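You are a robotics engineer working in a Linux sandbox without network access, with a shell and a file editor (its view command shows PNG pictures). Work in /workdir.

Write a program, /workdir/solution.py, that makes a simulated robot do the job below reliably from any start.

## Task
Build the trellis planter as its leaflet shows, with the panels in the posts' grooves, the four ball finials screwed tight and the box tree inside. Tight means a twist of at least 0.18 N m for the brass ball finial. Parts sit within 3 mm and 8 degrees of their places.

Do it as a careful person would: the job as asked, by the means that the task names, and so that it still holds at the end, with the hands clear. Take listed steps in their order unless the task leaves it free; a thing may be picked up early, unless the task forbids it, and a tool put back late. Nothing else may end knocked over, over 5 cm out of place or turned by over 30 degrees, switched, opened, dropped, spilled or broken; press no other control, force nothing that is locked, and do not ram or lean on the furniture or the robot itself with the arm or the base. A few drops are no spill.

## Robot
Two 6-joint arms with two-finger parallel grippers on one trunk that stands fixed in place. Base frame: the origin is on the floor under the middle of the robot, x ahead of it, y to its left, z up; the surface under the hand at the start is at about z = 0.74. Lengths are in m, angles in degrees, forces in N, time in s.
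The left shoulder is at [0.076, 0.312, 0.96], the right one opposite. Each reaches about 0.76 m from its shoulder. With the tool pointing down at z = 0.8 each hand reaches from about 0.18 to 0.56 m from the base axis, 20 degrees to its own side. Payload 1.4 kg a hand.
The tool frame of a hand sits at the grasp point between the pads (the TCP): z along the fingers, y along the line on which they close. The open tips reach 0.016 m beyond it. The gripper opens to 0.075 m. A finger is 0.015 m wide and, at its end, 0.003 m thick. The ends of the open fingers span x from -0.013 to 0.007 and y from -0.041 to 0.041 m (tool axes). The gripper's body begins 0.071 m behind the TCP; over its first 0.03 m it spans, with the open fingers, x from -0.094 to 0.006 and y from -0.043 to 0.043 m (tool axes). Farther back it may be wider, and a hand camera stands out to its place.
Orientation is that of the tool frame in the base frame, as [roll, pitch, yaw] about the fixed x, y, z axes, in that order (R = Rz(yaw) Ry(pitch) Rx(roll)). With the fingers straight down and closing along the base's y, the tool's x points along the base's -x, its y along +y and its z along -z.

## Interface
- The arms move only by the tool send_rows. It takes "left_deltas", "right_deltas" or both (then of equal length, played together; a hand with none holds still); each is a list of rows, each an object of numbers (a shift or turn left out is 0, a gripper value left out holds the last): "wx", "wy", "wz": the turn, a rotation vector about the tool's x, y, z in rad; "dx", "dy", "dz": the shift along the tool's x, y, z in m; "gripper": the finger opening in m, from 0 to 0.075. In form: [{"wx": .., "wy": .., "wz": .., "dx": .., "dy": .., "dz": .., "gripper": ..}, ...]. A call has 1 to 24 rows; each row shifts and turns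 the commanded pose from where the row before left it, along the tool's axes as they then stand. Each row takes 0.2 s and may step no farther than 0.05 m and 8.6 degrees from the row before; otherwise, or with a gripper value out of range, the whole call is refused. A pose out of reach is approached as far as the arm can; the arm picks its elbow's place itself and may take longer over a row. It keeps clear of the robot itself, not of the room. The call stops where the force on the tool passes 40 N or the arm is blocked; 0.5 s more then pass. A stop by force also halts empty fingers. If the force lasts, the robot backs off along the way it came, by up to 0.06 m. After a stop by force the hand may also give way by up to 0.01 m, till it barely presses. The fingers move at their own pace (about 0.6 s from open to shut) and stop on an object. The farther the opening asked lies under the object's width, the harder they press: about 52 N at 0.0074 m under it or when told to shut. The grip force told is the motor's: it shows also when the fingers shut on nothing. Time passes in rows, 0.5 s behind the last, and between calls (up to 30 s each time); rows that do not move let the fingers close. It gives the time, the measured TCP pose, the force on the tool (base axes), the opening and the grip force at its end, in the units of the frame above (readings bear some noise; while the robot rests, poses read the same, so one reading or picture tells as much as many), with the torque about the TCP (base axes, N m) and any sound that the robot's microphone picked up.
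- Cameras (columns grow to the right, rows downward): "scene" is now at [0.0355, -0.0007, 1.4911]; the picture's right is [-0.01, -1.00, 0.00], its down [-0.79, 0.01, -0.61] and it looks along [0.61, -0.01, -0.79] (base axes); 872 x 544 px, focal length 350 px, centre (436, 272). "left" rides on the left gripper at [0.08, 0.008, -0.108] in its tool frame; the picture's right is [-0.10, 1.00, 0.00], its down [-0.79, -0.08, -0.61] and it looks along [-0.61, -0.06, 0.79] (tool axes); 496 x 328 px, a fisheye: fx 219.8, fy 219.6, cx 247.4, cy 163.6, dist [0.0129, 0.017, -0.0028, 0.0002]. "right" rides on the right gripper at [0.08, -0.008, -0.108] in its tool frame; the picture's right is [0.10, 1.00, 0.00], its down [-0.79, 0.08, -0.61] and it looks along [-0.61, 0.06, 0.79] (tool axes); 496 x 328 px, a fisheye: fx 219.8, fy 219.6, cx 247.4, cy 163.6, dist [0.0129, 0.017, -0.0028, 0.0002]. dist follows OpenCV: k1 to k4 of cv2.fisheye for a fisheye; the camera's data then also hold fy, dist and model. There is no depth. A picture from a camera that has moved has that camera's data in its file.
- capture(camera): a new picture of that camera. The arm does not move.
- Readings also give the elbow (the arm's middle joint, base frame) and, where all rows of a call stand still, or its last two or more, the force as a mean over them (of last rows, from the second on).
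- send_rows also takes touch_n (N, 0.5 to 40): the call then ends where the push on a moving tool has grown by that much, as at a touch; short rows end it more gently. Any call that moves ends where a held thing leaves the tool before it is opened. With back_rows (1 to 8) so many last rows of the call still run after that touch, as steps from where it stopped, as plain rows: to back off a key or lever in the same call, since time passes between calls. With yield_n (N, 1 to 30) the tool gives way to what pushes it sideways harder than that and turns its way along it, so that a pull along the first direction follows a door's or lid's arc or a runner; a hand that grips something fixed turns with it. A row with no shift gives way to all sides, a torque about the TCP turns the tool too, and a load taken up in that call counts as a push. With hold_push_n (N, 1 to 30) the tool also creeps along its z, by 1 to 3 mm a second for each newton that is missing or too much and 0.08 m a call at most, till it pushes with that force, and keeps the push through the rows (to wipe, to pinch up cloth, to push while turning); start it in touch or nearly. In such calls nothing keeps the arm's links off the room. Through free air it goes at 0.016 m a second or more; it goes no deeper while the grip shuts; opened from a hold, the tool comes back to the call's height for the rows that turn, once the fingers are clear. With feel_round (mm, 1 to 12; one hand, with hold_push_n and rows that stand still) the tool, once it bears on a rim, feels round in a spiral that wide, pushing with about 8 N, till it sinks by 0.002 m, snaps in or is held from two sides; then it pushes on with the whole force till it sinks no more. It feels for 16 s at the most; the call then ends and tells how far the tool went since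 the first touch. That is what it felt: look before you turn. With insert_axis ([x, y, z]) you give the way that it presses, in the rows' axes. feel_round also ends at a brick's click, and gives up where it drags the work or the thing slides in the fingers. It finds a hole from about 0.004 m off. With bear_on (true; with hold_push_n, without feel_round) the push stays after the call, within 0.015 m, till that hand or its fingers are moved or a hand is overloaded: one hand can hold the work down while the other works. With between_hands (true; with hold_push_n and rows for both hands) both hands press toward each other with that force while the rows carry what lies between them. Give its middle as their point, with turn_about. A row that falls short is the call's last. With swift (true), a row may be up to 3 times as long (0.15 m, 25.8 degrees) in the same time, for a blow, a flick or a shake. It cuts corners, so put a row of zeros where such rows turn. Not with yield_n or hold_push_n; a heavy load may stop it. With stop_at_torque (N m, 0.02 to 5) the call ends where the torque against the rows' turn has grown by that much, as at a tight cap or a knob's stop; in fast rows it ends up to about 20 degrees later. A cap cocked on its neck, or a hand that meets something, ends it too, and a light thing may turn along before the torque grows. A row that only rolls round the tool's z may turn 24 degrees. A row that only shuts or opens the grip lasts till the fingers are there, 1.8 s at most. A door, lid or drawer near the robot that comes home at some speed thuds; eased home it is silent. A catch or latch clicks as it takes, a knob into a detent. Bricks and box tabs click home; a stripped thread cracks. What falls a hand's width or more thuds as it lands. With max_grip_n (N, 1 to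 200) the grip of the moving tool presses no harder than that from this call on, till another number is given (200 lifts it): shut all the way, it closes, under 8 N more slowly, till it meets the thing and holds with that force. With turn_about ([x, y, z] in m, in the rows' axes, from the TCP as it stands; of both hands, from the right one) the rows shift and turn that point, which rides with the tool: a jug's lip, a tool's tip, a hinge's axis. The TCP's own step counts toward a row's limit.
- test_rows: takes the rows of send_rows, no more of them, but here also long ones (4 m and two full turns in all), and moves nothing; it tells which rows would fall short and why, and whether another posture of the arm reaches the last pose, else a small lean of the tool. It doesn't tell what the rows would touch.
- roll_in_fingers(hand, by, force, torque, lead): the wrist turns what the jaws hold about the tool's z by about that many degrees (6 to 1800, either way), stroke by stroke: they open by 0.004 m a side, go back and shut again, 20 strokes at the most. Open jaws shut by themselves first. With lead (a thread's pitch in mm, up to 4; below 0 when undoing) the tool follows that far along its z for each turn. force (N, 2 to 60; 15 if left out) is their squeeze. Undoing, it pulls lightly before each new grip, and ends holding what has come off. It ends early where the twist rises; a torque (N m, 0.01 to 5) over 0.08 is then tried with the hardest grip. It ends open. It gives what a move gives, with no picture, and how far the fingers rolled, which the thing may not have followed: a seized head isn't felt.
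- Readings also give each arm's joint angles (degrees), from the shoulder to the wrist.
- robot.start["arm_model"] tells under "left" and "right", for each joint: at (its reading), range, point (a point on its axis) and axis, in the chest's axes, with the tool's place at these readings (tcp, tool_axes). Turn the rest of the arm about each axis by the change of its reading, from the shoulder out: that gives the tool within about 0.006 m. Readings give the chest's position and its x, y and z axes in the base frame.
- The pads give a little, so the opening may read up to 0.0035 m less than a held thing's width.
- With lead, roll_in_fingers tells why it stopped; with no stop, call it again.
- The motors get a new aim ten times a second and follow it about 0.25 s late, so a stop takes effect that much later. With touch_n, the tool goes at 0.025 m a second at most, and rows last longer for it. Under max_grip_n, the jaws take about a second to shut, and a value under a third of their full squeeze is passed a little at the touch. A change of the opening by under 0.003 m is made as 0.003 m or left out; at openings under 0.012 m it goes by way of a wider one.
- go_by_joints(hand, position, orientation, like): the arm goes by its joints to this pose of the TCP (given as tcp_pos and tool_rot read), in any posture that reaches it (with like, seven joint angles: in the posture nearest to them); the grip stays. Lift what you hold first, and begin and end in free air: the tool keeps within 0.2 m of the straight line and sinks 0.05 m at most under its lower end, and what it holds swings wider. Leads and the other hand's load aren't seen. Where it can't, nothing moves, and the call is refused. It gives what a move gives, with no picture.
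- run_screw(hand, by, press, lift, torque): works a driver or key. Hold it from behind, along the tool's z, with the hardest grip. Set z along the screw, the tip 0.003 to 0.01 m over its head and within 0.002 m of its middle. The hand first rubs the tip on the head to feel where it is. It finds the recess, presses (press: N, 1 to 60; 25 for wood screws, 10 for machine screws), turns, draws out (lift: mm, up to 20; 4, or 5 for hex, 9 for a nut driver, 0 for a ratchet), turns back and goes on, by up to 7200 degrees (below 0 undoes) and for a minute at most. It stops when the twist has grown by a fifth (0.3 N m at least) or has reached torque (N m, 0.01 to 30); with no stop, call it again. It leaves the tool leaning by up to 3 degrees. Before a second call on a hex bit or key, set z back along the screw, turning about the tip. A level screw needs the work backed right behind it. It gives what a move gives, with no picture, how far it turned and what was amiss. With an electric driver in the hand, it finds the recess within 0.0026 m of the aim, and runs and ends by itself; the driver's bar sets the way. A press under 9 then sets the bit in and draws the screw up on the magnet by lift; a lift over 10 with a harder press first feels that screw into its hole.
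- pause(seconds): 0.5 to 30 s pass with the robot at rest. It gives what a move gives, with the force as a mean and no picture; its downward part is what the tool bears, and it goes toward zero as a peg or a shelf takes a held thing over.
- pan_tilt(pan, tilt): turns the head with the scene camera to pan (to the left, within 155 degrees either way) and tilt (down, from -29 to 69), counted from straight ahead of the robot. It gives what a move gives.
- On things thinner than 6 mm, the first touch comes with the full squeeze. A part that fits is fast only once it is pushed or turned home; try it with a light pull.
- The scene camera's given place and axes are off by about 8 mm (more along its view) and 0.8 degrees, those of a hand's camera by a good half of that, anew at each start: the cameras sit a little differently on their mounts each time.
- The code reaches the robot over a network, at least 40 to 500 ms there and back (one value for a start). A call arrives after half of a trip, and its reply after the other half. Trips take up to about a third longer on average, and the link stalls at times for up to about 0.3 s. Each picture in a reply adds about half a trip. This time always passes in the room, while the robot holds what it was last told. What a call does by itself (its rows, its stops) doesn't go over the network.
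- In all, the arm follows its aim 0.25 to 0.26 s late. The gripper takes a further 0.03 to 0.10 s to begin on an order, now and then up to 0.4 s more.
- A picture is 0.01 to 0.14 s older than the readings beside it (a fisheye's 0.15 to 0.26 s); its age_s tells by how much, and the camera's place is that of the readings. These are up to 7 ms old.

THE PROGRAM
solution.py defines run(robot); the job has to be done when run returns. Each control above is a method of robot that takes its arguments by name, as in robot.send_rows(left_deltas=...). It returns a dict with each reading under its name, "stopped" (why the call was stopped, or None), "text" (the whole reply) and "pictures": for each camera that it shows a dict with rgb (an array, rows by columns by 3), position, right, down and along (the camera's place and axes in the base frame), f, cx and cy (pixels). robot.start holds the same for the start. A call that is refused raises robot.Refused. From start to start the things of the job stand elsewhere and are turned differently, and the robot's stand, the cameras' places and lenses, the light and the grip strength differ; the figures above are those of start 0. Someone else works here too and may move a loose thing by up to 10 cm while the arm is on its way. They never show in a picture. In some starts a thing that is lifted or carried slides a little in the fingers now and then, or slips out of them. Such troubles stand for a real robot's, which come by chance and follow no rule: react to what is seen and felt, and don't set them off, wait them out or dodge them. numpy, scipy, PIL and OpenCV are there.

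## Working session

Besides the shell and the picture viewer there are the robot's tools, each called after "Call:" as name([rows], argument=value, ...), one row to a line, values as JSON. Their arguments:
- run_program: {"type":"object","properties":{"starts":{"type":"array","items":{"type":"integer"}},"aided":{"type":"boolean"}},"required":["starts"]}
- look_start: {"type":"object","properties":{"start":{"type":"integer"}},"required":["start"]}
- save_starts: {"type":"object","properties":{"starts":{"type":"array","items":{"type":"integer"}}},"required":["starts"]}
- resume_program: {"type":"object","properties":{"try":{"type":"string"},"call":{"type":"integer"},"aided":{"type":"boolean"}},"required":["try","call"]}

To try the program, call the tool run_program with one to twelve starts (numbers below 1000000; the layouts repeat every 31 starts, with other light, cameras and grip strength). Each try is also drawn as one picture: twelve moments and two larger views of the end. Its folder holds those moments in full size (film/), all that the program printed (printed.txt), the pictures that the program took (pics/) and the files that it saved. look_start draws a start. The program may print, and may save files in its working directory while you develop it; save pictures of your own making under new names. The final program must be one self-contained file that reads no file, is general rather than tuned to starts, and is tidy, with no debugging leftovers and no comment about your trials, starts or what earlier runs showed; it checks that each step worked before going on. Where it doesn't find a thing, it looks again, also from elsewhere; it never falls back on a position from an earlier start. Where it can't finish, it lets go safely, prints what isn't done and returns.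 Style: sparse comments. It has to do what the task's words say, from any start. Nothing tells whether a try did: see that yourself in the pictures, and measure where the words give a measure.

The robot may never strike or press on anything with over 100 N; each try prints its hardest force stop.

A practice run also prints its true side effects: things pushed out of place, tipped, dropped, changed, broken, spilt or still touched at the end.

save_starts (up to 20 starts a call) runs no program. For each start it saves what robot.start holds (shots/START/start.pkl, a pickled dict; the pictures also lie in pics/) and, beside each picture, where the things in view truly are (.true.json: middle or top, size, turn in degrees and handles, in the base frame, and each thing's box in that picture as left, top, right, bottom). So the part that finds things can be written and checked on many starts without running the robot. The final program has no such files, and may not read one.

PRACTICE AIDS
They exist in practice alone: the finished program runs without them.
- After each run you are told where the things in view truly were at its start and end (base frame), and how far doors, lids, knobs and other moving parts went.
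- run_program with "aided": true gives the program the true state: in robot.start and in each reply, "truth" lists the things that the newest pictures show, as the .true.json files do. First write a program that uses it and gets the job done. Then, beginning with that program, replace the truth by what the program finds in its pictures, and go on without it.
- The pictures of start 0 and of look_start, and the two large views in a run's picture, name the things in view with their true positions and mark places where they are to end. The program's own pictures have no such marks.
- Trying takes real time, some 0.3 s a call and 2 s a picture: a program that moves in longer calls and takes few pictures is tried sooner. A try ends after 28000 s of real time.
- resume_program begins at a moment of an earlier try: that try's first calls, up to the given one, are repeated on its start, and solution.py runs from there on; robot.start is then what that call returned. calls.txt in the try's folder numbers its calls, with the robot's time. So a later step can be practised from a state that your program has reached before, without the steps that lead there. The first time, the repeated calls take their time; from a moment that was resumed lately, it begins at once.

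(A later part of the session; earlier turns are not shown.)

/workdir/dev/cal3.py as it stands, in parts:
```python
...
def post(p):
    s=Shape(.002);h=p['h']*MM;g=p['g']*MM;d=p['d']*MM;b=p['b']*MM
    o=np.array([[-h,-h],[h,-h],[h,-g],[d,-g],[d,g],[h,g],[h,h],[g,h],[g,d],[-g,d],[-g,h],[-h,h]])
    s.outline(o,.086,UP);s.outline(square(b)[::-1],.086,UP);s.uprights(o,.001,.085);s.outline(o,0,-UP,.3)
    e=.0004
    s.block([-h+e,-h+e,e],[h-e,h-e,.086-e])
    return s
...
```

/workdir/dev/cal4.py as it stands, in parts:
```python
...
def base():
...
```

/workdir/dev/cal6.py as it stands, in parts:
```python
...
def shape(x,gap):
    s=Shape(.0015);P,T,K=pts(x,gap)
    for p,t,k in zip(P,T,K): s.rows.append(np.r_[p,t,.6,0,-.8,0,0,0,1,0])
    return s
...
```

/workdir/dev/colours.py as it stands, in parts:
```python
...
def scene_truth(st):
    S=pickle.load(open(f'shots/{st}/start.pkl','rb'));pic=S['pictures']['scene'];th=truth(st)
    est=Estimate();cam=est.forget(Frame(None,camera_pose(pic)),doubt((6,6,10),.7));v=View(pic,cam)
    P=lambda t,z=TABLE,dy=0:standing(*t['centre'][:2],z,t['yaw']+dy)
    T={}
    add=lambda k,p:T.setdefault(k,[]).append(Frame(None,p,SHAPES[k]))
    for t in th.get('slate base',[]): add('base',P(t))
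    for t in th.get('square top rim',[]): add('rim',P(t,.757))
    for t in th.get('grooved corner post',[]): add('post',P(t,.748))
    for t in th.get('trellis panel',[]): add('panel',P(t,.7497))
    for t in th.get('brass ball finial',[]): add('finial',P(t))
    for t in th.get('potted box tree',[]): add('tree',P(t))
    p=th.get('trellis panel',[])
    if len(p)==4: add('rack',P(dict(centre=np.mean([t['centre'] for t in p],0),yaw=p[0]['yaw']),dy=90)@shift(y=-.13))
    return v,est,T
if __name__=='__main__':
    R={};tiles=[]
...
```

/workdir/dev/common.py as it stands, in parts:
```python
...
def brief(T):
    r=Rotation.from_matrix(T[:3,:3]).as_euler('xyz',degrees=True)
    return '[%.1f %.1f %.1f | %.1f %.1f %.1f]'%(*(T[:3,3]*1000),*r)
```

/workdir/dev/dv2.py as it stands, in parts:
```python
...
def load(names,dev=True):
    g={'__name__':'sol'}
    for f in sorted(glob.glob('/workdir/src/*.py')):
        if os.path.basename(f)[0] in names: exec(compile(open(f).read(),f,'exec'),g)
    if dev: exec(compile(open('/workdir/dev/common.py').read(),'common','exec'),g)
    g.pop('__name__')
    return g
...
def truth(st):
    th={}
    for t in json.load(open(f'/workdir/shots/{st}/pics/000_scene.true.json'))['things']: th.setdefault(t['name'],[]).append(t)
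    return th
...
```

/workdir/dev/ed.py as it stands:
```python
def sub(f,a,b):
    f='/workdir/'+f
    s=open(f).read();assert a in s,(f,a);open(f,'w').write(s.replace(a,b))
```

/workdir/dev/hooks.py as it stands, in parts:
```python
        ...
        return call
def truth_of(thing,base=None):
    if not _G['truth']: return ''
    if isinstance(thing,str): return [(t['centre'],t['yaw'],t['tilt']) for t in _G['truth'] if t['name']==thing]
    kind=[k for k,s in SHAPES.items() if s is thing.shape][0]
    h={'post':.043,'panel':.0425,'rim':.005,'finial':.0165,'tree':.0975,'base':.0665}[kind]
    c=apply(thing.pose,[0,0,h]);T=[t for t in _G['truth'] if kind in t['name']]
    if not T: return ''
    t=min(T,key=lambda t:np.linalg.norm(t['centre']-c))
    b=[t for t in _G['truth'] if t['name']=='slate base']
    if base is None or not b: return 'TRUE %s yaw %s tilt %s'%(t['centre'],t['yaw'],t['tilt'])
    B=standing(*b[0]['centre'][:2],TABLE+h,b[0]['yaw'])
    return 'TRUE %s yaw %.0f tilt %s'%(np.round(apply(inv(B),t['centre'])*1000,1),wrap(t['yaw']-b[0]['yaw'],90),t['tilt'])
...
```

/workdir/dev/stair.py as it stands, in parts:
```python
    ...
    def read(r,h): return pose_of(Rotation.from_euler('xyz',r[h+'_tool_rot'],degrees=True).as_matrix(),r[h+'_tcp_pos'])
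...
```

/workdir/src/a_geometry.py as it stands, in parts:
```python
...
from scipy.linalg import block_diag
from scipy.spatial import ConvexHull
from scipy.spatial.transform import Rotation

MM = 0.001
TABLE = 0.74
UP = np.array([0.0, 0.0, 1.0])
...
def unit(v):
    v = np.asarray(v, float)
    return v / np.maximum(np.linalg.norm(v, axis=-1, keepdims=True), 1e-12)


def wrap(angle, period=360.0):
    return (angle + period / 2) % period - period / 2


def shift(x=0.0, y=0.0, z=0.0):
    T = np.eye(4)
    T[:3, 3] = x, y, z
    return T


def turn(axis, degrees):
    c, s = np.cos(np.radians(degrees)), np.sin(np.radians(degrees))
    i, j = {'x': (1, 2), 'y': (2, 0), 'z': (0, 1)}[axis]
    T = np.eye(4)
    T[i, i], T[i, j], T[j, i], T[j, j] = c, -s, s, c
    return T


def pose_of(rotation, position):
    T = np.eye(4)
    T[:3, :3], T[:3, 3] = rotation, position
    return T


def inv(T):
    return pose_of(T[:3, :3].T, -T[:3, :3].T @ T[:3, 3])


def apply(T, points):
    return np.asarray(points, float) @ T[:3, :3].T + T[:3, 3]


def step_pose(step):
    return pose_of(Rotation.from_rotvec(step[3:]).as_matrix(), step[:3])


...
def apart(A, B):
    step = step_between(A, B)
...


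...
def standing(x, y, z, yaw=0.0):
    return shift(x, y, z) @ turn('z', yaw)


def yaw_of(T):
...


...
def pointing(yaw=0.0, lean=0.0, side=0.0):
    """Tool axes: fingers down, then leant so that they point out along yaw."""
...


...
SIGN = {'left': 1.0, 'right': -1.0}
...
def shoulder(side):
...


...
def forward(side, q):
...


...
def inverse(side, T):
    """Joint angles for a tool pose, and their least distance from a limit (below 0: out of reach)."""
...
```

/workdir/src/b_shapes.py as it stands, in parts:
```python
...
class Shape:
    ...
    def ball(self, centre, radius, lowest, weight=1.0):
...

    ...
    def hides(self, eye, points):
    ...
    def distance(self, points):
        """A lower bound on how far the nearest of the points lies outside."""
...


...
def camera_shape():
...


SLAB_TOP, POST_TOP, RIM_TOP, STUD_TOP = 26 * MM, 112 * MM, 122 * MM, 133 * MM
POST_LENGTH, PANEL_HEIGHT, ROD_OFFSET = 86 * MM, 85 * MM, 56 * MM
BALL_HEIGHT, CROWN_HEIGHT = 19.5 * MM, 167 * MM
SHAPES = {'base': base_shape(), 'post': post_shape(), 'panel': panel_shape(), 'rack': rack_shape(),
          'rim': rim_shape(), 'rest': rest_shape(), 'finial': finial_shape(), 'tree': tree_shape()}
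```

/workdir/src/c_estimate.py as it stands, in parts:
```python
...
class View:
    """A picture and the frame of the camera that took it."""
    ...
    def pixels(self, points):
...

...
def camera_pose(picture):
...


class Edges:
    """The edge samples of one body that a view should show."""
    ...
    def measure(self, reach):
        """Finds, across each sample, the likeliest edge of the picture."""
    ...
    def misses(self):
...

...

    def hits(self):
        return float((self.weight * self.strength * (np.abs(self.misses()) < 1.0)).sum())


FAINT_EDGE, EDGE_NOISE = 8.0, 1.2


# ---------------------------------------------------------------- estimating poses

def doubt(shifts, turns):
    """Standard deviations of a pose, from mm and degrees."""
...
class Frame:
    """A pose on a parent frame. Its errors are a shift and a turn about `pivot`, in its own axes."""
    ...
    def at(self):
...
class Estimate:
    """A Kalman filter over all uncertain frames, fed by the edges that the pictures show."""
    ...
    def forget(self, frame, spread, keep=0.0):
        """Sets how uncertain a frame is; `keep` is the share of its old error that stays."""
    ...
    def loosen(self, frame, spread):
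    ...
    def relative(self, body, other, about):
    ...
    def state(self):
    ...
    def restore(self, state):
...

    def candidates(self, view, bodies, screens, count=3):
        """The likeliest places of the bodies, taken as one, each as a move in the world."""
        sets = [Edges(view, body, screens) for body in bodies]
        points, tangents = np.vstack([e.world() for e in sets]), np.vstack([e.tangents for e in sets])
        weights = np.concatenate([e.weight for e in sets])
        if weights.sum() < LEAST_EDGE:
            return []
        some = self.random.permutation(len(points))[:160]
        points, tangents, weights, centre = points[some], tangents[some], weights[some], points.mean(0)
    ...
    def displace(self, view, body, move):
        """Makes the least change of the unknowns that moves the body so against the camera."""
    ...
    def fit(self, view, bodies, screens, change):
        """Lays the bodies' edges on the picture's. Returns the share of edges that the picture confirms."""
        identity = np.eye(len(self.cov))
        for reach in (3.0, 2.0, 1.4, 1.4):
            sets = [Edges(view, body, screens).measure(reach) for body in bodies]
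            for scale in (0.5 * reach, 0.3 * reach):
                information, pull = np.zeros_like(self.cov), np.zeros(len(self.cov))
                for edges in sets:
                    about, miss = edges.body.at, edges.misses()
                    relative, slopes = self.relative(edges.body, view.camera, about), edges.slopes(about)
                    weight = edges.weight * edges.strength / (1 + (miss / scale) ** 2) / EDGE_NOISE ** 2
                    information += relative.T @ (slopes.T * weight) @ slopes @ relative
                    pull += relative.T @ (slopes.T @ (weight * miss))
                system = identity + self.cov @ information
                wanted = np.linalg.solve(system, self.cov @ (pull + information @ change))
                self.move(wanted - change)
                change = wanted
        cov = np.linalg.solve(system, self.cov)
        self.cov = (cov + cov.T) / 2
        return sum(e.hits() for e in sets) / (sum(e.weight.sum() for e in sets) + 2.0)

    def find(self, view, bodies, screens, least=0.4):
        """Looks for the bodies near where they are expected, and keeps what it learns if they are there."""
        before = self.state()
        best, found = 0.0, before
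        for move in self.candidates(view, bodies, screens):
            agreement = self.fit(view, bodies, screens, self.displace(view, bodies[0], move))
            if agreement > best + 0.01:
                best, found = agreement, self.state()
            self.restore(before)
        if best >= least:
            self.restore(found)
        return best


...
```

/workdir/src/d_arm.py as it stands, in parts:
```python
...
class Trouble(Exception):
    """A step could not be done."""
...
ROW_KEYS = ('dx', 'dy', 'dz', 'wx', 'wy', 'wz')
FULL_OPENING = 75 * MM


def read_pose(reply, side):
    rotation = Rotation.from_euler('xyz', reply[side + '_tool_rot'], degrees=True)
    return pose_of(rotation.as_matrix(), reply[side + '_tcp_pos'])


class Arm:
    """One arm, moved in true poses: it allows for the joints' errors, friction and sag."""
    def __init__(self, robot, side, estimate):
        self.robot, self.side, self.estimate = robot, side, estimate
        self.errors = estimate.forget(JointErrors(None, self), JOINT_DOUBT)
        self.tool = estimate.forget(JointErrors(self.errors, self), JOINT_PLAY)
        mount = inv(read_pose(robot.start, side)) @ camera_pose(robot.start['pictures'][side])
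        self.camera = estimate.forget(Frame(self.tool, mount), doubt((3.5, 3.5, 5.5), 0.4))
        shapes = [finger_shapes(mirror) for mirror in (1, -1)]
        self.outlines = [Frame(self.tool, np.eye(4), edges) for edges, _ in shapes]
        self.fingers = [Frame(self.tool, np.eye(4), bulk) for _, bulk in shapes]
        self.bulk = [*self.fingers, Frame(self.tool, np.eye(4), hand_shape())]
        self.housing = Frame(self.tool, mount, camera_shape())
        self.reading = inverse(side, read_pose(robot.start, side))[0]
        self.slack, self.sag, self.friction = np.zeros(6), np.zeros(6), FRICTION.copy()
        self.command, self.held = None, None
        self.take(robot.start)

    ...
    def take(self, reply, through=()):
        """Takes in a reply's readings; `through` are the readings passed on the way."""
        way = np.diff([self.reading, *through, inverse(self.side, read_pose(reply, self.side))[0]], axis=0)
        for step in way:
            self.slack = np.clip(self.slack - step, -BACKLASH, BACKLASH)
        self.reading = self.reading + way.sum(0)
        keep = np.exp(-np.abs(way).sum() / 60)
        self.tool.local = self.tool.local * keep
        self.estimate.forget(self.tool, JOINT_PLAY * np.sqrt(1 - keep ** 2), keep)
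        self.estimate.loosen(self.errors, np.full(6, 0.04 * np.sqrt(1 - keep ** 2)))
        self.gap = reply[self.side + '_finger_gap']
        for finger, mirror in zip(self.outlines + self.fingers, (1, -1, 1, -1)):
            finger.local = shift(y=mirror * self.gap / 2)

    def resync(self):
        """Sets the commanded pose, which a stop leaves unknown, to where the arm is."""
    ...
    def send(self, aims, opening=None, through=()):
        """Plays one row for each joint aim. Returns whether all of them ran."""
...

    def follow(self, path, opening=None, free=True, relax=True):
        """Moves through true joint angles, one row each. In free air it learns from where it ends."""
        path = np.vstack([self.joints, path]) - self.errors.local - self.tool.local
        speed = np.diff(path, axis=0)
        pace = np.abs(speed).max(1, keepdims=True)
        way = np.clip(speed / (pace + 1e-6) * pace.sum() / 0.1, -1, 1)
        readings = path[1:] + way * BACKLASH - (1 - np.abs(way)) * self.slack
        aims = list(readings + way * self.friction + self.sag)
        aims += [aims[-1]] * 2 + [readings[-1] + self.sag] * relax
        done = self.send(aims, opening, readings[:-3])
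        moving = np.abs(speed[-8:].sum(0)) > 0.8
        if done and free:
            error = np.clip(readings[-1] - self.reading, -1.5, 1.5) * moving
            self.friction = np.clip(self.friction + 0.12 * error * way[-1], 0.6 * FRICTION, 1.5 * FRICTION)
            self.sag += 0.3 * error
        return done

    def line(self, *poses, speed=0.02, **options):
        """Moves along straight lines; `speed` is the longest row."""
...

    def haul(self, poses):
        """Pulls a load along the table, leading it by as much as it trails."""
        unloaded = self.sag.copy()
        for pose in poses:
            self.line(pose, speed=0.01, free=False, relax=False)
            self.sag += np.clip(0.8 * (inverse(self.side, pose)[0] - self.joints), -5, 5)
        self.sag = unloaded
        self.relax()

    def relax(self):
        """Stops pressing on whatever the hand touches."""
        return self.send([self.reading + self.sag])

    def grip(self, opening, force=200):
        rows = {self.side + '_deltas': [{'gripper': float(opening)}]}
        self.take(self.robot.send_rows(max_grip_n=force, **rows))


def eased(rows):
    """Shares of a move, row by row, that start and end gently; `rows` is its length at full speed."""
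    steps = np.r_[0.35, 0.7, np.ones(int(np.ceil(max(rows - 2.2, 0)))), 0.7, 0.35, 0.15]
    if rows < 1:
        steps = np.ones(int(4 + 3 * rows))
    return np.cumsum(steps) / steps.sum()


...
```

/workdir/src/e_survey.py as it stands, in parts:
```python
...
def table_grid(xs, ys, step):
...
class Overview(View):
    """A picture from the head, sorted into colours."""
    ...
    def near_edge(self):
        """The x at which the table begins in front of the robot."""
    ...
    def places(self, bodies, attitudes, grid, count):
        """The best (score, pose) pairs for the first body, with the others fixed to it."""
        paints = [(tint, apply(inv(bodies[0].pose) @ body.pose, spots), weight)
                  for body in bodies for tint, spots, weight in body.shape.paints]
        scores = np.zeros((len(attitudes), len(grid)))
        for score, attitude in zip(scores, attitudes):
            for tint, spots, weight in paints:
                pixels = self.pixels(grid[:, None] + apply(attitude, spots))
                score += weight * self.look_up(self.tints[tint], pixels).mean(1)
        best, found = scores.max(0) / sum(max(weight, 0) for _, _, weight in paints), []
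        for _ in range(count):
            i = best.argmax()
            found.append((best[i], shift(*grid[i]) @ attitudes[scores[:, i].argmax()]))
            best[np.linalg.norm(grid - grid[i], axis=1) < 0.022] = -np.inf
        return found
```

```bash
cd /workdir && cp -r src old/src_v1 && python - <<'E'
import sys;sys.path.insert(0,'dev')
from ed import sub
f='src/c_estimate.py'
sub(f,'''    def candidates(self, view, bodies, screens, count=3):''','''    def pin(self, view, body, pixels):
        """Takes the body's place in the picture as known to so many pixels."""
        uv = view.pixels(body.at + 1e-5 * np.eye(4, 3, -1))
        slopes = (uv[1:] - uv[0]).T / 1e-5 @ self.relative(body, view.camera, body.at)[:3]
        shared = self.cov @ slopes.T
        self.cov = self.cov - shared @ np.linalg.solve(slopes @ shared + pixels ** 2 * np.eye(2), shared.T)

    def candidates(self, view, bodies, screens, count=3):''')
sub(f,"def find(self, view, bodies, screens, least=0.4):","def find(self, view, bodies, screens, least):")
sub(f,'''            self.restore(found)
        return best
''','''            self.restore(found)
        return best
''')
sub(f,'''    def hits(self):
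        return float((self.weight * self.strength * (np.abs(self.misses()) < 1.0)).sum())
''','''    def hits(self):
        return float((self.weight * self.strength * (np.abs(self.misses()) < 1.0)).sum())


def agreement(sets):
    """The share of the expected edges that the picture confirms."""
    return sum(edges.hits() for edges in sets) / (sum(edges.weight.sum() for edges in sets) + 2.0)
''')
sub(f,'''        """Lays the bodies' edges on the picture's. Returns the share of edges that the picture confirms."""''','''        """Lays the bodies' edges on the picture's and tells how well they agree."""''')
sub(f,"        return sum(e.hits() for e in sets) / (sum(e.weight.sum() for e in sets) + 2.0)\n","        return agreement(sets)\n")
sub(f,'''            agreement = self.fit(view, bodies, screens, self.displace(view, bodies[0], move))
            if agreement > best + 0.01:
                best, found = agreement, self.state()''','''            share = self.fit(view, bodies, screens, self.displace(view, bodies[0], move))
            if share > best + 0.01:
                best, found = share, self.state()''')
f='src/d_arm.py'
sub(f,'''        self.housing = Frame(self.tool, mount, camera_shape())
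''','''        self.housing = Frame(self.tool, mount, camera_shape())
        self.palm = Frame(self.tool, np.eye(4))
''')
sub(f,'''    def follow(self, path, opening=None, free=True, relax=True):
        """Moves through true joint angles, one row each. In free air it learns from where it ends."""''','''    def follow(self, path, opening=None, free=True, lead=0.0):
        """Moves through true joint angles, one row each. In free air it learns from where it ends."""''')
sub(f,'''        aims = list(readings + way * self.friction + self.sag)
        aims += [aims[-1]] * 2 + [readings[-1] + self.sag] * relax
        done = self.send(aims, opening, readings[:-3])
        moving = np.abs(speed[-8:].sum(0)) > 0.8
        if done and free:
''','''        aims = list(readings + way * self.friction + self.sag + lead)
        done = self.send(aims + [aims[-1]] * 2 + [readings[-1] + self.sag], opening, readings[:-3])
        moving = np.abs(speed[-8:].sum(0)) > 0.8
        if free and not done:
            raise Trouble('the arm was stopped on its way')
        if free:
''')
s=open(f).read();a=s.index('    def haul(');b=s.index('    def relax(')
s=s[:a]+'''    def haul(self, pose, lead):
        """Pulls a load along the table, aiming ahead by `lead`. Returns the lead that it should have had."""
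        self.line(pose, speed=0.01, free=False, lead=lead)
        lead = np.clip(lead + 0.8 * (inverse(self.side, pose)[0] - self.joints), -7, 7)
        self.relax()
        return lead

'''+s[b:]
s=s.replace('''        self.take(self.robot.send_rows(max_grip_n=force, **rows))
''','''        self.take(self.robot.send_rows(max_grip_n=force, **rows))

    def roll(self, degrees, torque):
        """Turns what lies between the jaws clockwise. Returns how far, and whether it met that torque."""
        reply = self.robot.roll_in_fingers(hand=self.side, by=degrees, force=20, torque=torque,
                                           lead=np.sign(degrees) * THREAD_PITCH / MM)
        self.take(reply)
        self.resync()
        return reply['fingers rolled'], 'rose to the torque' in reply['text']
''')
s=s.replace("FULL_OPENING = 75 * MM\n","FULL_OPENING = 75 * MM\nTHREAD_PITCH = 1 * MM\n")
open(f,'w').write(s)
sub('src/e_survey.py',"< 0.022] = -np.inf","< 0.03] = -np.inf")
E
cat > src/f_job.py <<'E'


# ---------------------------------------------------------------- the work cell

PARKED = {side: shift(0.25, 0.46 * sign, 0.98) @ pointing(25 * sign) for side, sign in SIGN.items()}
HEAD_POSES = ((0, 62), (12, 55), (-12, 55))
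SEARCH_AREA = (0.2, 0.76), (-0.58, 0.58)
NUDGED = doubt((1.0, 1.0, 0), (0, 0, 0.6))
PUSHED = doubt((7, 7, 0), (0, 0, 4))
GRIPPED = doubt((1.5, 0.5, 1.5), (0.7, 1.3, 0.7))
CREPT = doubt((0.6, 0, 0.6), (0, 0.6, 0))
SLID = doubt((5, 0.5, 5), (1, 8, 1))
UNFIT = 1000.0


def raised(pose, height):
    return shift(z=height) @ pose


def levelled(pose, z=TABLE):
    return standing(*pose[:2, 3], z, yaw_of(pose))


def bearing(side, point):
    offset = point - shoulder(side)
    return np.degrees(np.arctan2(offset[1], offset[0]))


def cheapest(options):
    """The best of (cost, choice) pairs."""
    cost, choice = min(options, key=lambda option: option[0], default=(UNFIT, None))
    if cost >= UNFIT:
        raise Trouble('neither hand can get at it')
    return choice


class Thing(Frame):

    def __init__(self, kind, parent, local):
        super().__init__(parent, local, SHAPES[kind])
        self.kind = kind

    @property
    def skin(self):
        return apply(self.pose, self.shape.skin)


class Cell:
    """The robot and what it knows of the things on the table."""

    def __init__(self, robot):
        self.robot, self.estimate, self.things = robot, Estimate(), []
        self.arms = {side: Arm(robot, side, self.estimate) for side in SIGN}
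        self.neck = Frame(None, np.eye(4))
        self.eye = self.estimate.forget(Frame(self.neck, np.eye(4)), doubt((8, 8, 11), 0.9))

    def add(self, kind, parent=None, local=shift(x=2.0), spread=np.zeros(6)):
        self.things.append(self.estimate.forget(Thing(kind, parent, local), spread))
        return self.things[-1]

    def group(self, root):
        return [root] + [thing for thing in self.things if thing.parent is root]

    # -------- looking

    def picture(self, arm):
        return View(self.robot.capture(camera=arm.side)['pictures'][arm.side], arm.camera)

    def calibrate(self, arm):
        """Finds where the hand's camera really sits, from its own fingers."""
        for opening in (FULL_OPENING, 30 * MM, 50 * MM):
            arm.grip(opening)
            self.estimate.find(self.picture(arm), arm.outlines, (), 0.5)

    def track(self, arm, view, frame, bodies, spreads):
        """Finds bodies that ride on a frame, allowing step by step for more that may have moved it."""
        least = 0.45 if bodies[0].kind == 'finial' else 0.55
        for spread in spreads:
            self.estimate.loosen(frame, spread)
            if self.estimate.find(view, bodies, self.things + arm.bulk, least) >= least:
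                return
        raise Trouble(f'the {bodies[0].kind} is not where it was')

    def look(self, arm, root=None):
        """Checks on a thing that stands on the table, and on what the hand holds."""
        view = self.picture(arm)
        if root:
            self.track(arm, view, root, self.group(root), (NUDGED, PUSHED))
        if arm.held:
            self.track(arm, view, arm.palm, [arm.held], (CREPT, SLID))
        return view

    def overview(self, pan, tilt):
        for arm in self.arms.values():
            self.park(arm)
        self.robot.pan_tilt(pan=pan, tilt=tilt)
        picture = self.robot.capture(camera='scene')['pictures']['scene']
        self.neck.local = camera_pose(picture)
        return Overview(picture, self.eye)

    def put(self, view, root, pose, spread):
        root.local = pose
        self.estimate.forget(root, spread)
        self.estimate.pin(view, root, 2.0)

    def locate(self, view, root, attitudes, spread):
        """Searches the whole table for a thing by its colours, and confirms it by its edges."""
        group, before = self.group(root), self.estimate.state()
        for score, pose in view.places(group, attitudes, table_grid(*SEARCH_AREA, 0.008), 3):
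            self.put(view, root, pose, spread)
            if score > 0.25 and self.estimate.find(view, group, self.things, 0.5) >= 0.5:
                return True
            self.estimate.restore(before)
        return False

    def locate_balls(self, view, balls):
        others = [thing for thing in self.things if thing not in balls]
        places = view.places(balls[:1], [np.eye(4)], table_grid(*SEARCH_AREA, 0.003), 8)
        places = [pose for score, pose in places if score > 0.35 and not any(
            thing.shape.hides(apply(inv(thing.pose), self.eye.at), apply(inv(thing.pose) @ pose, [BALL_HEIGHT * UP]))
            for thing in others)][:len(balls)]
        gaps = [[np.linalg.norm(ball.at - pose[:3, 3]) for pose in places] for ball in balls]
        for i, j in zip(*linear_sum_assignment(np.sqrt(gaps))):
            self.put(view, balls[i], places[j], doubt((100, 100, 0.2), 0))
        return len(places) == len(balls)

    # -------- moving

    def room(self, arm, pose, opening, ignore=()):
        """How far the hand, at this pose, stays from the things and the table."""
        points = np.vstack([thing.skin for thing in self.things if thing not in ignore and thing is not arm.held])
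        points = points[np.linalg.norm(points - pose[:3, 3], axis=1) < 0.22]
        places = [shift(y=opening / 2), shift(y=-opening / 2), np.eye(4), arm.housing.local]
        least = 1.0
        for piece, place in zip([*arm.bulk, arm.housing], places):
            if len(points):
                least = min(least, piece.shape.distance(apply(inv(pose @ place), points)))
            if piece not in arm.fingers:
                least = min(least, apply(pose @ place, piece.shape.skin)[:, 2].min() - TABLE)
        return least

    def strain(self, arm, poses, opening=None, ignore=()):
        """A cost for tool poses that are near the limits of reach or close to other things."""
        margin = min(arm.margin(pose) for pose in poses)
        if margin < 2.5:
            return UNFIT
        cost = max(16 - margin, 0) ** 2 / 16
        if opening is not None:
            room = min(self.room(arm, pose, opening, ignore) for pose in poses) / MM
            cost += UNFIT if room < 1 else max(14 - room, 0) ** 2 / 6
        return cost

    def overhead(self, arm, pose, floor):
        """A pose near this one at which the hand and its load stay above `floor`."""
        pieces = [piece for piece in (*arm.bulk, arm.housing, arm.held) if piece]
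        points = np.vstack([apply(pose @ inv(arm.pose) @ piece.pose, piece.shape.skin) for piece in pieces])
        pose = raised(pose, max(floor - points[:, 2].min(), 0))
        inward = unit((shoulder(arm.side) - pose[:3, 3]) * [1, 1, 0])
        poses = [shift(*inward * by) @ pose for by in sorted(np.arange(-12, 41) * 5 * MM, key=abs)]
        return next((pose for pose in poses if arm.margin(pose) > 5), pose)

    def fly(self, arm, goal, opening=None):
        """Rises over whatever stands on the way and moves to a place above the goal."""
        way = np.linspace(arm.pose[:2, 3], goal[:2, 3], 12)
        points = np.vstack([thing.skin for thing in self.things if thing is not arm.held])
        near = np.linalg.norm(points[:, None, :2] - way, axis=2).min(1) < 0.1
        floor = points[near, 2].max(initial=TABLE + 0.135) + 0.025
        high = self.overhead(arm, arm.pose, floor)
        if apart(high, arm.pose)[0] > 8 * MM:
            arm.line(high)
        arm.swing(self.overhead(arm, goal, floor), opening=opening)

    def park(self, arm):
        if apart(arm.pose, PARKED[arm.side])[0] > 0.05:
            self.fly(arm, PARKED[arm.side])

    def clear_way(self, arm):
        for other in self.arms.values():
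            if other is not arm:
                self.park(other)

    # -------- handling

    def reach_for(self, arm, thing, hold, opening, away=0.03 * UP):
        """Brings the open fingers round a thing; `hold` is the tool's pose in its frame."""
        root = thing.parent or thing
        self.clear_way(arm)
        self.fly(arm, shift(*2 * away) @ thing.pose @ hold, opening)
        self.look(arm, root)
        for share in (1.0, 0.6):
            arm.line(shift(*share * away) @ thing.pose @ hold)
            self.look(arm, root)
        if not arm.line(thing.pose @ hold, free=False) or apart(arm.pose, thing.pose @ hold)[0] > 5 * MM:
            raise Trouble(f'the fingers do not get round the {thing.kind}')

    def take(self, arm, part, hold, opening, grasp=None, away=0.03 * UP):
        """Picks a part up. Where it must be met at a slant, as `grasp`, it settles into `hold` once free."""
        self.reach_for(arm, part, hold if grasp is None else grasp, opening, away)
        arm.grip(0, 200 if grasp is None else 6)
        if arm.gap < WIDTHS[part.kind] - 5 * MM:
            raise Trouble(f'the fingers missed the {part.kind}')
        part.origin = part.parent, part.local
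        part.parent, part.local, arm.held, arm.palm.local = arm.palm, inv(hold), part, np.eye(4)
        self.estimate.forget(part, np.zeros(6))
        self.estimate.forget(arm.palm, GRIPPED)
        arm.line(raised(arm.pose, 0.024), speed=0.01)
        if grasp is not None:
            arm.grip(0)
        self.look(arm)

    def insert(self, arm, target, seat, entry, release=0.001, above=0.02):
        """Lowers the held part into its seat on the target; it first meets it `entry` above the seat."""
        part = arm.held

        def goal(height):
            return raised(target.pose @ seat, height) @ inv(arm.palm.local @ part.local)

        def height():
            return part.at[2] - (target.pose @ seat)[2, 3]

        self.fly(arm, goal(entry + above))
        arm.line(goal(entry + above))
        self.look(arm, target)
        for attempt in range(5):
            arm.line(goal(entry + 0.008))
            self.look(arm, target)
            print('hover', brief(inv(target.pose @ seat) @ part.pose), truth_of(part, target))
            arm.line(goal(entry - 0.008), free=False)
            print('stroke', brief(inv(target.pose @ seat) @ part.pose))
            if height() < entry - 0.0035:
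                break
            arm.line(goal(entry + 0.015), free=False)
            self.look(arm, target)
        else:
            raise Trouble(f'the {part.kind} does not go in')
        while height() > release + 0.002:
            before = height()
            arm.line(goal(max(before - 0.025, release)), free=False, speed=0.01)
            if height() > before - 0.001:
                break
        print('down', brief(inv(target.pose @ seat) @ part.pose))
        self.let_go(arm, target, seat)

    def let_go(self, arm, target, seat):
        part = arm.held
        arm.relax()
        arm.grip(min(arm.gap + 0.016, FULL_OPENING))
        part.parent, part.local, arm.held = target, seat, None
        self.estimate.forget(part, doubt((0.4, 0.4, 2), (0.2, 0.2, 2)))


WIDTHS = {'post': 24 * MM, 'panel': 6 * MM, 'rim': 27 * MM, 'finial': 26 * MM, 'tree': 54 * MM}
E
cat > src/g_build.py <<'E'


# ---------------------------------------------------------------- the job

BUILD_SPOT = np.array([0.295, 0.0, TABLE])
ANYWHERE = doubt((100, 100, 0.3), (0.1, 0.1, 3.5))
SCREW_TORQUE = 0.26
THREAD_LENGTH = 5.5 * MM


def corner(index, height, yaw=0.0):
    """A pose on one of the base's rods; a post at yaw 0 has its grooves facing its neighbours."""
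    return turn('z', 90 * index) @ standing(-ROD_OFFSET, -ROD_OFFSET, height, yaw)


def side_of(index):
    return turn('z', 90 * index) @ standing(0, -ROD_OFFSET, SLAB_TOP)


class Builder(Cell):

    def __init__(self, robot):
        super().__init__(robot)
        self.base, self.rack, self.rest, self.rim, self.tree = map(self.add, ('base', 'rack', 'rest', 'rim', 'tree'))
        self.posts = [self.add('post', self.rack, standing(x, 0, 8 * MM, 90 * k - 90), doubt((0.5, 0.5, 0.2), (0.2, 0.2, 1)))
                      for k, x in enumerate(RACK_ROW)]
        self.panels = [self.add('panel', self.rack, standing(x, 130 * MM, 9.7 * MM, -90), doubt((0.5, 0.5, 0.3), (1, 0.2, 0.5)))
                       for x in RACK_ROW]
        self.finials = [self.add('finial') for _ in range(4)]
        self.scene = None

    def vacant(self, kind, seat_of):
        taken = [thing.local[:2, 3] for thing in self.group(self.base) if thing.kind == kind]
        return [i for i in range(4) if all(np.linalg.norm(seat_of(i)[:2, 3] - spot) > 0.02 for spot in taken)]

    # -------- finding the parts

    def survey(self):
        """Finds whatever is still loose on the table, looking again from other sides if need be."""
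        def yaws(thing, span, z=0.0):
            return [standing(0, 0, z, yaw_of(thing.pose) + yaw) for yaw in range(-span // 2, span // 2, 6)]

        searches = {'base': lambda view: self.locate(view, self.base, yaws(self.base, 90), ANYWHERE)}
        if len(self.group(self.rack)) > 1:
            searches['rack'] = lambda view: self.locate(view, self.rack, yaws(self.rack, 360), ANYWHERE)
        if not self.rim.parent:
            searches['rim'] = lambda view: self.locate(view, self.rim, yaws(self.rim, 90, REST_TOP), ANYWHERE)
        if not self.tree.parent:
            searches['tree'] = lambda view: self.locate(view, self.tree, [np.eye(4)], doubt((100, 100, 0.3), 0))
        balls = [finial for finial in self.finials if not finial.parent]
        if balls:
            searches['finials'] = lambda view: self.locate_balls(view, balls)
        first = self.scene is None
        for pan, tilt in HEAD_POSES:
            self.scene = self.overview(pan, tilt)
            searches = {name: search for name, search in searches.items() if not search(self.scene)}
            if not searches:
                break
        if first:
            self.rest.local = levelled(self.rim.pose)
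        if searches:
            raise Trouble('not found: ' + ', '.join(searches))

    def prepare(self):
        for arm in self.arms.values():
            self.park(arm)
            self.calibrate(arm)
        self.survey()

    # -------- the base

    def plan_slide(self):
        """A way for the base across the table to where both hands reach all over it."""
        step, grid = 0.01, table_grid((0.22, 0.72), (-0.25, 0.25), 0.01)
        others = np.vstack([thing.skin for thing in self.things if thing not in self.group(self.base)])
        others = np.unique(others[:, :2].round(2), axis=0)
        room = np.abs(grid[:, None, :2] - others).max(2).min(1) - 86 * MM
        room = np.minimum(room, grid[:, 0] - 70 * MM - self.scene.near_edge())
        toll = 1 + np.maximum(25 - room / MM, 0) ** 2 / 60
        lengths = np.linalg.norm(grid[:, None] - grid, axis=2) / step
        graph = np.where(lengths < 2.3, lengths * (toll + toll[:, None]) / 2, 0)
        start = np.linalg.norm(grid - self.base.at, axis=1).argmin()
        cost, previous = dijkstra(graph, indices=start, return_predecessors=True)
        route = [(cost + 3 * toll + 2 * (np.linalg.norm(grid - BUILD_SPOT, axis=1) / step) ** 2).argmin()]
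        while route[0] != start:
            route.insert(0, previous[route[0]])
        return grid[route]

    def pull(self, route):
        """Pulls the base by one rod, till it has turned so far that another rod should take over."""
        def askew():
            return wrap(yaw_of(self.base.pose), 90)

        legs = list(route[::-2][::-1][1:]) or [route[-1]]
        way, options = unit(legs[min(2, len(legs) - 1)] - self.base.at), []
        for arm, rod, quarter, height, lean in itertools.product(self.arms.values(), range(4), range(4), (0.075, 0.095), (20, 30, 40)):
            hold = corner(rod, height) @ pointing(90 * quarter, lean)
            start = self.base.pose @ hold
            cost = self.strain(arm, [raised(start, 0.06)])
            cost += self.strain(arm, [start], 0.03) if cost < UNFIT else 0
            count = 0
            while cost < UNFIT and count < len(legs) and self.strain(
                    arm, [shift(*legs[count] - self.base.at) @ start], 0.03, [self.base]) < 20:
                count += 1
            if count:
                lever = (start[:3, 3] - self.base.at) / ROD_OFFSET
                drift = np.sign(np.cross(lever, way)[2])
                cost += 3 * drift * askew() - 8 * lever @ way - 4 * min(count, 5) + lean / 10 + 100 * height
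                options.append((cost, (arm, hold, legs[:count], drift)))
        arm, hold, legs, drift = cheapest(options)
        print('pull', arm.side, brief(hold), len(legs), drift, askew())
        self.reach_for(arm, self.base, hold, 0.04)
        arm.grip(0)
        if arm.gap < 5 * MM:
            raise Trouble('the fingers missed the rod')
        start, lead = self.base.pose @ hold, np.zeros(6)
        for leg in legs:
            grip = inv(self.base.pose) @ arm.pose
            goal = pose_of(start[:3, :3], (self.base.pose @ hold)[:3, 3] + leg - self.base.at)
            if arm.margin(goal) < 1:
                break
            lead = arm.haul(goal, lead)
            self.base.local = levelled(arm.pose @ inv(grip))
            self.track(arm, self.picture(arm), self.base, [self.base], (doubt((4, 4, 0), (0, 0, 3)), PUSHED))
            print('leg', leg, brief(self.base.pose), arm.gap, lead, truth_of('slate base'))
            if drift * askew() > 7 or np.linalg.norm(leg - self.base.at) > 0.03:
                break
        arm.grip(0.04)
        arm.line(raised(arm.pose, 0.06))
        self.look(arm, self.base)

    def slide_base(self):
        for _ in range(10):
            route = self.plan_slide()
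            if np.linalg.norm(route[-1] - self.base.at) < 0.018:
                return
            self.pull(route)
        raise Trouble('the base does not come within reach')

    # -------- the parts

    def confirm(self, arm, part, seat, lift=0.045):
        """Draws the hand back and checks that the part sits where it should."""
        arm.line(raised(arm.pose, lift))
        view = self.look(arm, self.base)
        seen = agreement([Edges(view, part, self.things + arm.bulk).measure(1.4)])
        print('seated', part.kind, '%.2f' % seen, brief(inv(seat) @ part.local), truth_of(part, self.base))
        if seen < 0.35 or apart(part.local, seat)[0] > 0.004:
            raise Trouble(f'the {part.kind} does not sit in its place')

    def set_post(self, post):
        options, entry = [], STUD_TOP - SLAB_TOP
        for arm, quarter, lean in itertools.product(self.arms.values(), range(4), (10, 15, 20, 25, 30, 35)):
            hold = shift(z=POST_LENGTH - 7 * MM) @ pointing(90 * quarter, lean) @ shift(x=3 * MM)
            cost = self.strain(arm, [raised(post.pose @ hold, h) for h in (0, 0.05)], 0.042, [post]) + lean / 5
            for index in self.vacant('post', lambda i: corner(i, 0)) if cost < UNFIT else ():
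                seat = corner(index, SLAB_TOP)
                place = self.base.pose @ seat @ hold
                total = cost + self.strain(arm, [raised(place, entry + 0.02)])
                total += 0.3 * abs(wrap(yaw_of(place) - yaw_of(post.pose @ hold) + 20 * SIGN[arm.side]))
                for release in (0.002, 0.008, 0.014) if total < UNFIT else ():
                    options.append((total + self.strain(arm, [raised(place, release)], 0.04) + release * 500,
                                    (arm, hold, seat, release)))
        arm, hold, seat, release = cheapest(options)
        print('plan', arm.side, brief(hold), brief(seat), release, min(o[0] for o in options))
        self.take(arm, post, hold, 0.042)
        self.insert(arm, self.base, seat, entry, release)
        self.confirm(arm, post, seat)

    def set_panel(self, panel):
        options = []
        for arm, half, lean, slant in itertools.product(self.arms.values(), range(2), (0, 10, 20), (0, 3, 6, 8, 10, 12)):
            hold = shift(z=PANEL_HEIGHT - 3 * MM) @ pointing(180 * half, lean) @ shift(x=8 * MM)
            outward = np.sign((panel.at - shoulder(arm.side)) @ panel.pose[:3, 1])
            hinge = shift(z=PANEL_HEIGHT - 10 * MM)
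            grasp = hinge @ turn('x', outward * slant) @ inv(hinge) @ hold
            cost = self.strain(arm, [raised(panel.pose @ grasp, h) for h in (0, 0.03)], 0.03, [panel]) + 4 * slant
            for index, flip in itertools.product(self.vacant('panel', side_of), (0, 180)) if cost < UNFIT else ():
                seat = side_of(index) @ turn('z', flip)
                place = self.base.pose @ seat @ hold
                total = cost + self.strain(arm, [raised(place, POST_LENGTH + 0.02)]) + lean / 5
                if total < UNFIT:
                    options.append((total + self.strain(arm, [place], 0.024), (arm, hold, grasp if slant else None, seat)))
        arm, hold, grasp, seat = cheapest(options)
        print('plan', arm.side, brief(hold if grasp is None else grasp), brief(seat), min(o[0] for o in options))
        self.take(arm, panel, hold, 0.03, grasp)
        self.insert(arm, self.base, seat, POST_LENGTH)
        self.confirm(arm, panel, seat)

    def set_rim(self):
        rim, options = self.rim, []
        for arm, bar, half, lean in itertools.product(self.arms.values(), range(4), range(2), (0, 10, 20, 30)):
            hold = turn('z', 90 * bar) @ shift(0, -57.5 * MM, MM) @ pointing(180 * half, lean) @ shift(z=-16 * MM)
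            cost = self.strain(arm, [raised(rim.pose @ hold, h) for h in (0, 0.05)], 0.045, [rim, self.rest]) + lean / 5
            for quarter in range(4) if cost < UNFIT else ():
                seat = standing(0, 0, POST_TOP, 90 * quarter)
                place = self.base.pose @ seat @ hold
                total = cost + self.strain(arm, [place, raised(place, 0.05)]) + apart(place, rim.pose @ hold)[1] / 30
                options.append((total, (arm, hold, seat)))
        arm, hold, seat = cheapest(options)
        print('plan', arm.side, brief(hold), brief(seat), min(o[0] for o in options))
        self.take(arm, rim, hold, 0.045)
        self.insert(arm, self.base, seat, STUD_TOP - POST_TOP)
        self.confirm(arm, rim, seat)

    def round_options(self, part, holds, opening, seats, lift):
        """Ways to take a round part and set it down, turned so that the hand points away from its shoulder."""
        options = []
        for arm, (toll, hold), swing in itertools.product(self.arms.values(), holds, (0, -25, 25, -50, 50, -80, 80)):
            hold = turn('z', bearing(arm.side, part.at) + swing - yaw_of(part.pose)) @ hold
            cost = self.strain(arm, [raised(part.pose @ hold, h) for h in (0, 0.03, 0.06)], opening, [part])
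            for seat in seats if cost < UNFIT else ():
                spot = (self.base.pose @ seat)[:3, 3]
                yaw = bearing(arm.side, spot) - yaw_of(hold @ turn('y', 180)) - yaw_of(self.base.pose @ seat)
                place = self.base.pose @ seat @ turn('z', yaw) @ hold
                total = cost + toll + abs(swing) / 10 + self.strain(arm, [place, raised(place, lift)], opening)
                options.append((total, (arm, hold, seat @ turn('z', yaw))))
        print('plan', min(o[0] for o in options) if options else None)
        return options

    def set_finial(self, finial):
        holds = [(lean / 5, shift(z=BALL_HEIGHT) @ pointing(0, lean) @ shift(3 * MM, 0, -6 * MM)) for lean in (0, 15, 30, 40)]
        seats = [corner(i, STUD_TOP - THREAD_LENGTH) for i in self.vacant('finial', lambda i: corner(i, 0))]
        arm, hold, seat = cheapest(self.round_options(finial, holds, 0.045, seats, 0.03))
        self.take(arm, finial, hold, 0.045)
        self.insert(arm, self.base, seat, THREAD_LENGTH)
        self.confirm(arm, finial, seat, 0.03)

    def tighten(self, finial):
        options = []
        for arm in self.arms.values():
            yaw = bearing(arm.side, finial.at) - yaw_of(finial.pose)
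            hold = shift(z=BALL_HEIGHT) @ pointing(yaw) @ shift(z=-5 * MM)
            cost = self.strain(arm, [finial.pose @ turn('z', by) @ hold for by in (-60, 0, 60)])
            options.append((cost + 20 * np.linalg.norm(arm.pose[:3, 3] - finial.at), (arm, hold)))
        arm, hold = cheapest(options)
        for _ in range(6):
            if apart(arm.pose, finial.pose @ hold)[0] > 0.06:
                self.clear_way(arm)
                self.fly(arm, finial.pose @ hold)
            arm.line(raised(finial.pose @ hold, 0.015), opening=0.045)
            self.look(arm, self.base)
            arm.line(finial.pose @ hold, free=False)
            rolled, tight = arm.roll(1260, SCREW_TORQUE)
            arm.grip(0.045)
            finial.local = raised(finial.local, -min(rolled / 360 * THREAD_PITCH, finial.local[2, 3] - RIM_TOP))
            self.estimate.loosen(finial, doubt((0, 0, 1), 0))
            arm.line(raised(arm.pose, 0.03))
            self.look(arm, self.base)
            print('rolled', rolled, tight, finial.local[2, 3], truth_of(finial, self.base))
            if tight and finial.local[2, 3] < RIM_TOP + 0.002:
                return
        raise Trouble('the finial does not come tight')

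    def set_tree(self):
        tree, lift = self.tree, RIM_TOP - SLAB_TOP + 0.045
        holds = [(abs(lean - 40) / 5, shift(z=CROWN_HEIGHT) @ pointing(0, lean) @ shift(6 * MM, 0, 0)) for lean in (20, 30, 40, 50, 60)]
        arm, hold, seat = cheapest(self.round_options(tree, holds, FULL_OPENING, [shift(z=SLAB_TOP)], lift))
        self.take(arm, tree, hold, FULL_OPENING, away=-0.06 * (tree.pose @ hold)[:3, 2])
        self.insert(arm, self.base, seat, 0.02, above=lift - 0.03)
        arm.line(arm.pose @ shift(z=-0.06))
        self.estimate.loosen(tree, doubt((2, 2, 0), 0))
        self.confirm(arm, tree, seat, 0.02)

    def steps(self):
        yield 'prepare', self.prepare
        yield 'base', self.slide_base
        for i in range(4):
            yield f'post {i + 1}', lambda i=i: self.set_post(self.posts[i])
        for i in range(4):
            yield f'panel {i + 1}', lambda i=i: self.set_panel(self.panels[i])
        yield 'rim', self.set_rim
        for i in range(4):
            yield f'finial {i + 1}', lambda i=i: self.set_finial(self.finials[i])
            yield f'screw {i + 1}', lambda i=i: self.tighten(self.finials[i])
        yield 'tree', self.set_tree
        yield 'park', lambda: [self.park(arm) for arm in self.arms.values()]
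E
python - <<'E'
import sys;sys.path.insert(0,'/workdir/dev')
from ed import sub
sub('src/a_geometry.py',"from scipy.spatial import ConvexHull\n","from scipy.optimize import linear_sum_assignment\nfrom scipy.sparse.csgraph import dijkstra\nfrom scipy.spatial import ConvexHull\n")
sub('src/b_shapes.py',"SHAPES = {","REST_TOP, RACK_ROW = 17 * MM, np.array([-87, -29, 29, 87]) * MM\nSHAPES = {")
E
cat > dev/dry.py <<'E'
"""Kinematic dry run of the plans on all layouts."""
from dv2 import *
import time,traceback,contextlib
G=load('abcdefg');globals().update(G)
G['Trouble']=Trouble
class Fake:
    Refused=Exception
    def __init__(s,st):
        s.start=pickle.load(open(f'/workdir/shots/{st}/start.pkl','rb'));s.T={k:read_pose(s.start,k) for k in SIGN};s.gap={k:.075 for k in SIGN};s.n=0;s.worst=(1,'');s.job=None;s.body=99
    def reply(s):
        r=dict(stopped=None,text='');s.n+=1
        for k in SIGN:
            r[k+'_tcp_pos']=s.T[k][:3,3];r[k+'_tool_rot']=Rotation.from_matrix(s.T[k][:3,:3]).as_euler('xyz',degrees=True);r[k+'_finger_gap']=s.gap[k]
        return r
    def go_by_joints(s,hand,position,orientation):
        s.T[hand]=pose_of(Rotation.from_euler('xyz',orientation,degrees=True).as_matrix(),position);return s.reply()
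    def roll_in_fingers(s,**k):
        r=s.reply();r['fingers rolled']=k['by'];r['text']='rose to the torque';return r
    def send_rows(s,**k):
        for side in SIGN:
            for row in k.get(side+'_deltas',[]):
                s.T[side]=s.T[side]@step_pose(np.array([row.get(x,0) for x in ROW_KEYS]))
                if 'gripper' in row: s.gap[side]=row['gripper'] or s.width
        return s.reply()
def dry(st,verbose=False,mod=None):
    R=Fake(st);job=Builder(R);th=truth(st);log=[]
    if os.path.exists(f'/workdir/dev/layouts.pkl'): th=pickle.load(open('/workdir/dev/layouts.pkl','rb'))[st]
    P=lambda t,z=TABLE,dy=0:standing(*t['centre'][:2],z,t['yaw']+dy)
    job.base.local=P(th['slate base'][0]);p=th['trellis panel'];job.rack.local=P(dict(centre=np.mean([t['centre'] for t in p],0),yaw=p[0]['yaw']),dy=90)@shift(y=-.13)
    job.rest.local=P(th['square top rim'][0]);job.rim.local=raised(job.rest.local,.017);job.tree.local=P(th['potted box tree'][0])
    for f,t in zip(job.finials,th['brass ball finial']): f.local=P(t)
    job.scene=type('S',(),dict(near_edge=lambda s:.19))()
    job.picture=lambda arm:None;job.track=lambda *a:None;job.survey=lambda:None;job.calibrate=lambda a:None
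    job.confirm=lambda arm,part,seat,lift=.045:arm.line(raised(arm.pose,lift))
    rf=job.reach_for
    def reach(arm,thing,*a,**k): R.width=WIDTHS.get(thing.kind,.008);job.target=thing;rf(arm,thing,*a,**k)
    job.reach_for=reach
    job.target=None;worst={}
    fo=Arm.follow
    def follow(self,path,**k):
        for q in list(path)[::2]:
            T=forward(self.side,q);m=self.margin(T)
            r=job.room(self,T,self.gap,[job.target,job.rest]+([job.base] if name=='base' else []))*1000
            if self.held:
                pts=apply(T@inv(self.pose),self.held.skin)
                if k.get('free',True) and np.linalg.norm(path[-1]-path[0])>25:
                    r=min([r]+[1000*t.shape.distance(apply(inv(t.pose),pts)) for t in job.things if t is not self.held and t.kind not in('rack','rest')])
            w=worst.setdefault(name,[99,99]);w[0]=min(w[0],m);w[1]=min(w[1],r)
        return fo(self,path,**k)
    Arm.follow=follow
    G['truth_of']=lambda *a:''
    G['print']=(print if verbose else lambda *a:log.append((name,)+a))
    if mod: mod(job)
    out=''
    for name,step in job.steps():
        if verbose: print('==',name)
        try: step()
        except Trouble as e:
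            out+=' FAIL %s: %s'%(name,e)
            if verbose: traceback.print_exc()
            break
    Arm.follow=fo
    costs=' '.join('%.0f'%l[-1] for l in log if l[1]=='plan' and l[-1] is not None)
    print(st,'calls',R.n,'base',np.round(job.base.at[:2],3),'pulls',sum(l[1]=='pull' for l in log),'|',costs,'|',' '.join('%s m%.0f r%.0f'%(k,*w) for k,w in worst.items() if w[0]<2 or w[1]<4),out,flush=True)
if __name__=='__main__':
    sts=[int(x) for x in sys.argv[1:]] or range(31)
    for st in sts:
        try: dry(st,len(sts)==1)
        except KeyError as e: print(st,'missing',e)
E
python - <<'E'
import sys;sys.path.insert(0,'/workdir/dev')
from dv2 import *
for st in range(31):
    th=truth(st);n={k:len(th.get(k,[])) for k in ('slate base','trellis panel','square top rim','potted box tree','brass ball finial')}
    if list(n.values())!=[1,4,1,1,4]: print(st,n)
E
time python dev/dry.py 0
```

```text
== prepare
== base
pull right [56.0 -56.0 75.0 | -180.0 20.0 -90.0] 6 -1.0 1.0
leg [0.5  0.04 0.74] [500.1 40.0 740.0 | 0.0 0.0 -89.0] 0.008 [ 0.   -0.    0.01 -0.    0.   -0.  ] 
leg [0.47 0.04 0.74] [470.1 39.9 740.0 | 0.0 0.0 -89.0] 0.008 [ 0. -0.  0.  0.  0.  0.] 
leg [0.45 0.04 0.74] [450.0 40.0 740.0 | 0.0 0.0 -89.0] 0.008 [-0.    0.01 -0.01  0.   -0.   -0.  ] 
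leg [0.43 0.04 0.74] [430.1 40.0 740.0 | 0.0 0.0 -89.0] 0.008 [-0.  0. -0.  0. -0. -0.] 
leg [0.41 0.04 0.74] [410.1 39.9 740.0 | 0.0 0.0 -89.0] 0.008 [ 0.    0.01 -0.01  0.   -0.    0.01] 
leg [0.38 0.04 0.74] [380.1 40.0 740.0 | 0.0 0.0 -89.0] 0.008 [ 0.01  0.01 -0.01  0.01 -0.    0.01] 
pull left [56.0 -56.0 95.0 | 180.0 20.0 180.0] 3 -1.0 0.9965423509229225
leg [0.35 0.04 0.74] [350.0 40.0 740.0 | 0.0 0.0 -89.0] 0.008 [-0.   -0.   -0.01  0.01 -0.   -0.  ] 
leg [0.32 0.04 0.74] [320.0 40.0 740.0 | 0.0 0.0 -89.0] 0.008 [-0.   -0.01 -0.01  0.01 -0.    0.  ] 
leg [0.3  0.04 0.74] [300.0 40.0 740.0 | 0.0 0.0 -89.0] 0.008 [ 0.   -0.01 -0.    0.01 -0.    0.01] 
pull right [56.0 56.0 75.0 | 180.0 20.0 -0.0] 1 -1.0 0.9981838728138825
leg [0.28 0.   0.74] [280.0 0.0 740.0 | 0.0 0.0 -89.0] 0.008 [-0.   -0.    0.01 -0.    0.   -0.  ] 
== post 1
plan left [3.0 -0.0 78.5 | 180.0 10.0 -0.0] [-56.0 56.0 26.0 | 0.0 0.0 -90.0] 0.002 20.702429641430406
hover [-0.0 0.1 115.1 | 0.0 0.0 -0.0] 
stroke [0.0 -0.0 99.0 | 0.0 -0.0 -0.0]
down [0.0 0.0 1.9 | -0.0 -0.0 -0.0]
== post 2
plan left [-3.0 0.0 78.5 | 180.0 10.0 180.0] [56.0 -56.0 26.0 | 0.0 0.0 90.0] 0.014 23.99746246488966
hover [-0.0 0.0 115.1 | -0.0 -0.0 -0.0] 
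stroke [-0.0 -0.0 99.1 | -0.0 -0.0 -0.0]
down [-0.0 0.0 14.0 | -0.0 -0.0 -0.0]
== post 3
plan left [0.0 2.8 78.0 | 180.0 20.0 90.0] [56.0 56.0 26.0 | 0.0 0.0 180.0] 0.002 14.518089588825063
hover [-0.0 0.0 115.0 | -0.0 0.0 0.0] 
stroke [0.0 0.0 99.0 | -0.0 -0.0 0.0]
down [0.0 0.0 2.0 | -0.0 -0.0 0.0]
== post 4
0 calls 105 base [0.28 0.  ] pulls 0 |  |   FAIL post 4: neither hand can get at itTraceback (most recent call last):
  File "/workdir/dev/dry.py", line 57, in dry
    try: step()
         ~~~~^^
  File "/workdir/src/g_build.py", line 269, in <lambda>
    yield f'post {i + 1}', lambda i=i: self.set_post(self.posts[i])
                                       ~~~~~~~~~~~~~^^^^^^^^^^^^^^^
  File "/workdir/src/g_build.py", line 164, in set_post
    arm, hold, seat, release = cheapest(options)
                               ~~~~~~~~^^^^^^^^^
  File "/workdir/src/f_job.py", line 33, in cheapest
    raise Trouble('neither hand can get at it')
sol.Trouble: neither hand can get at it

real	0m2.540s
user	0m2.315s
sys	0m0.359s
```

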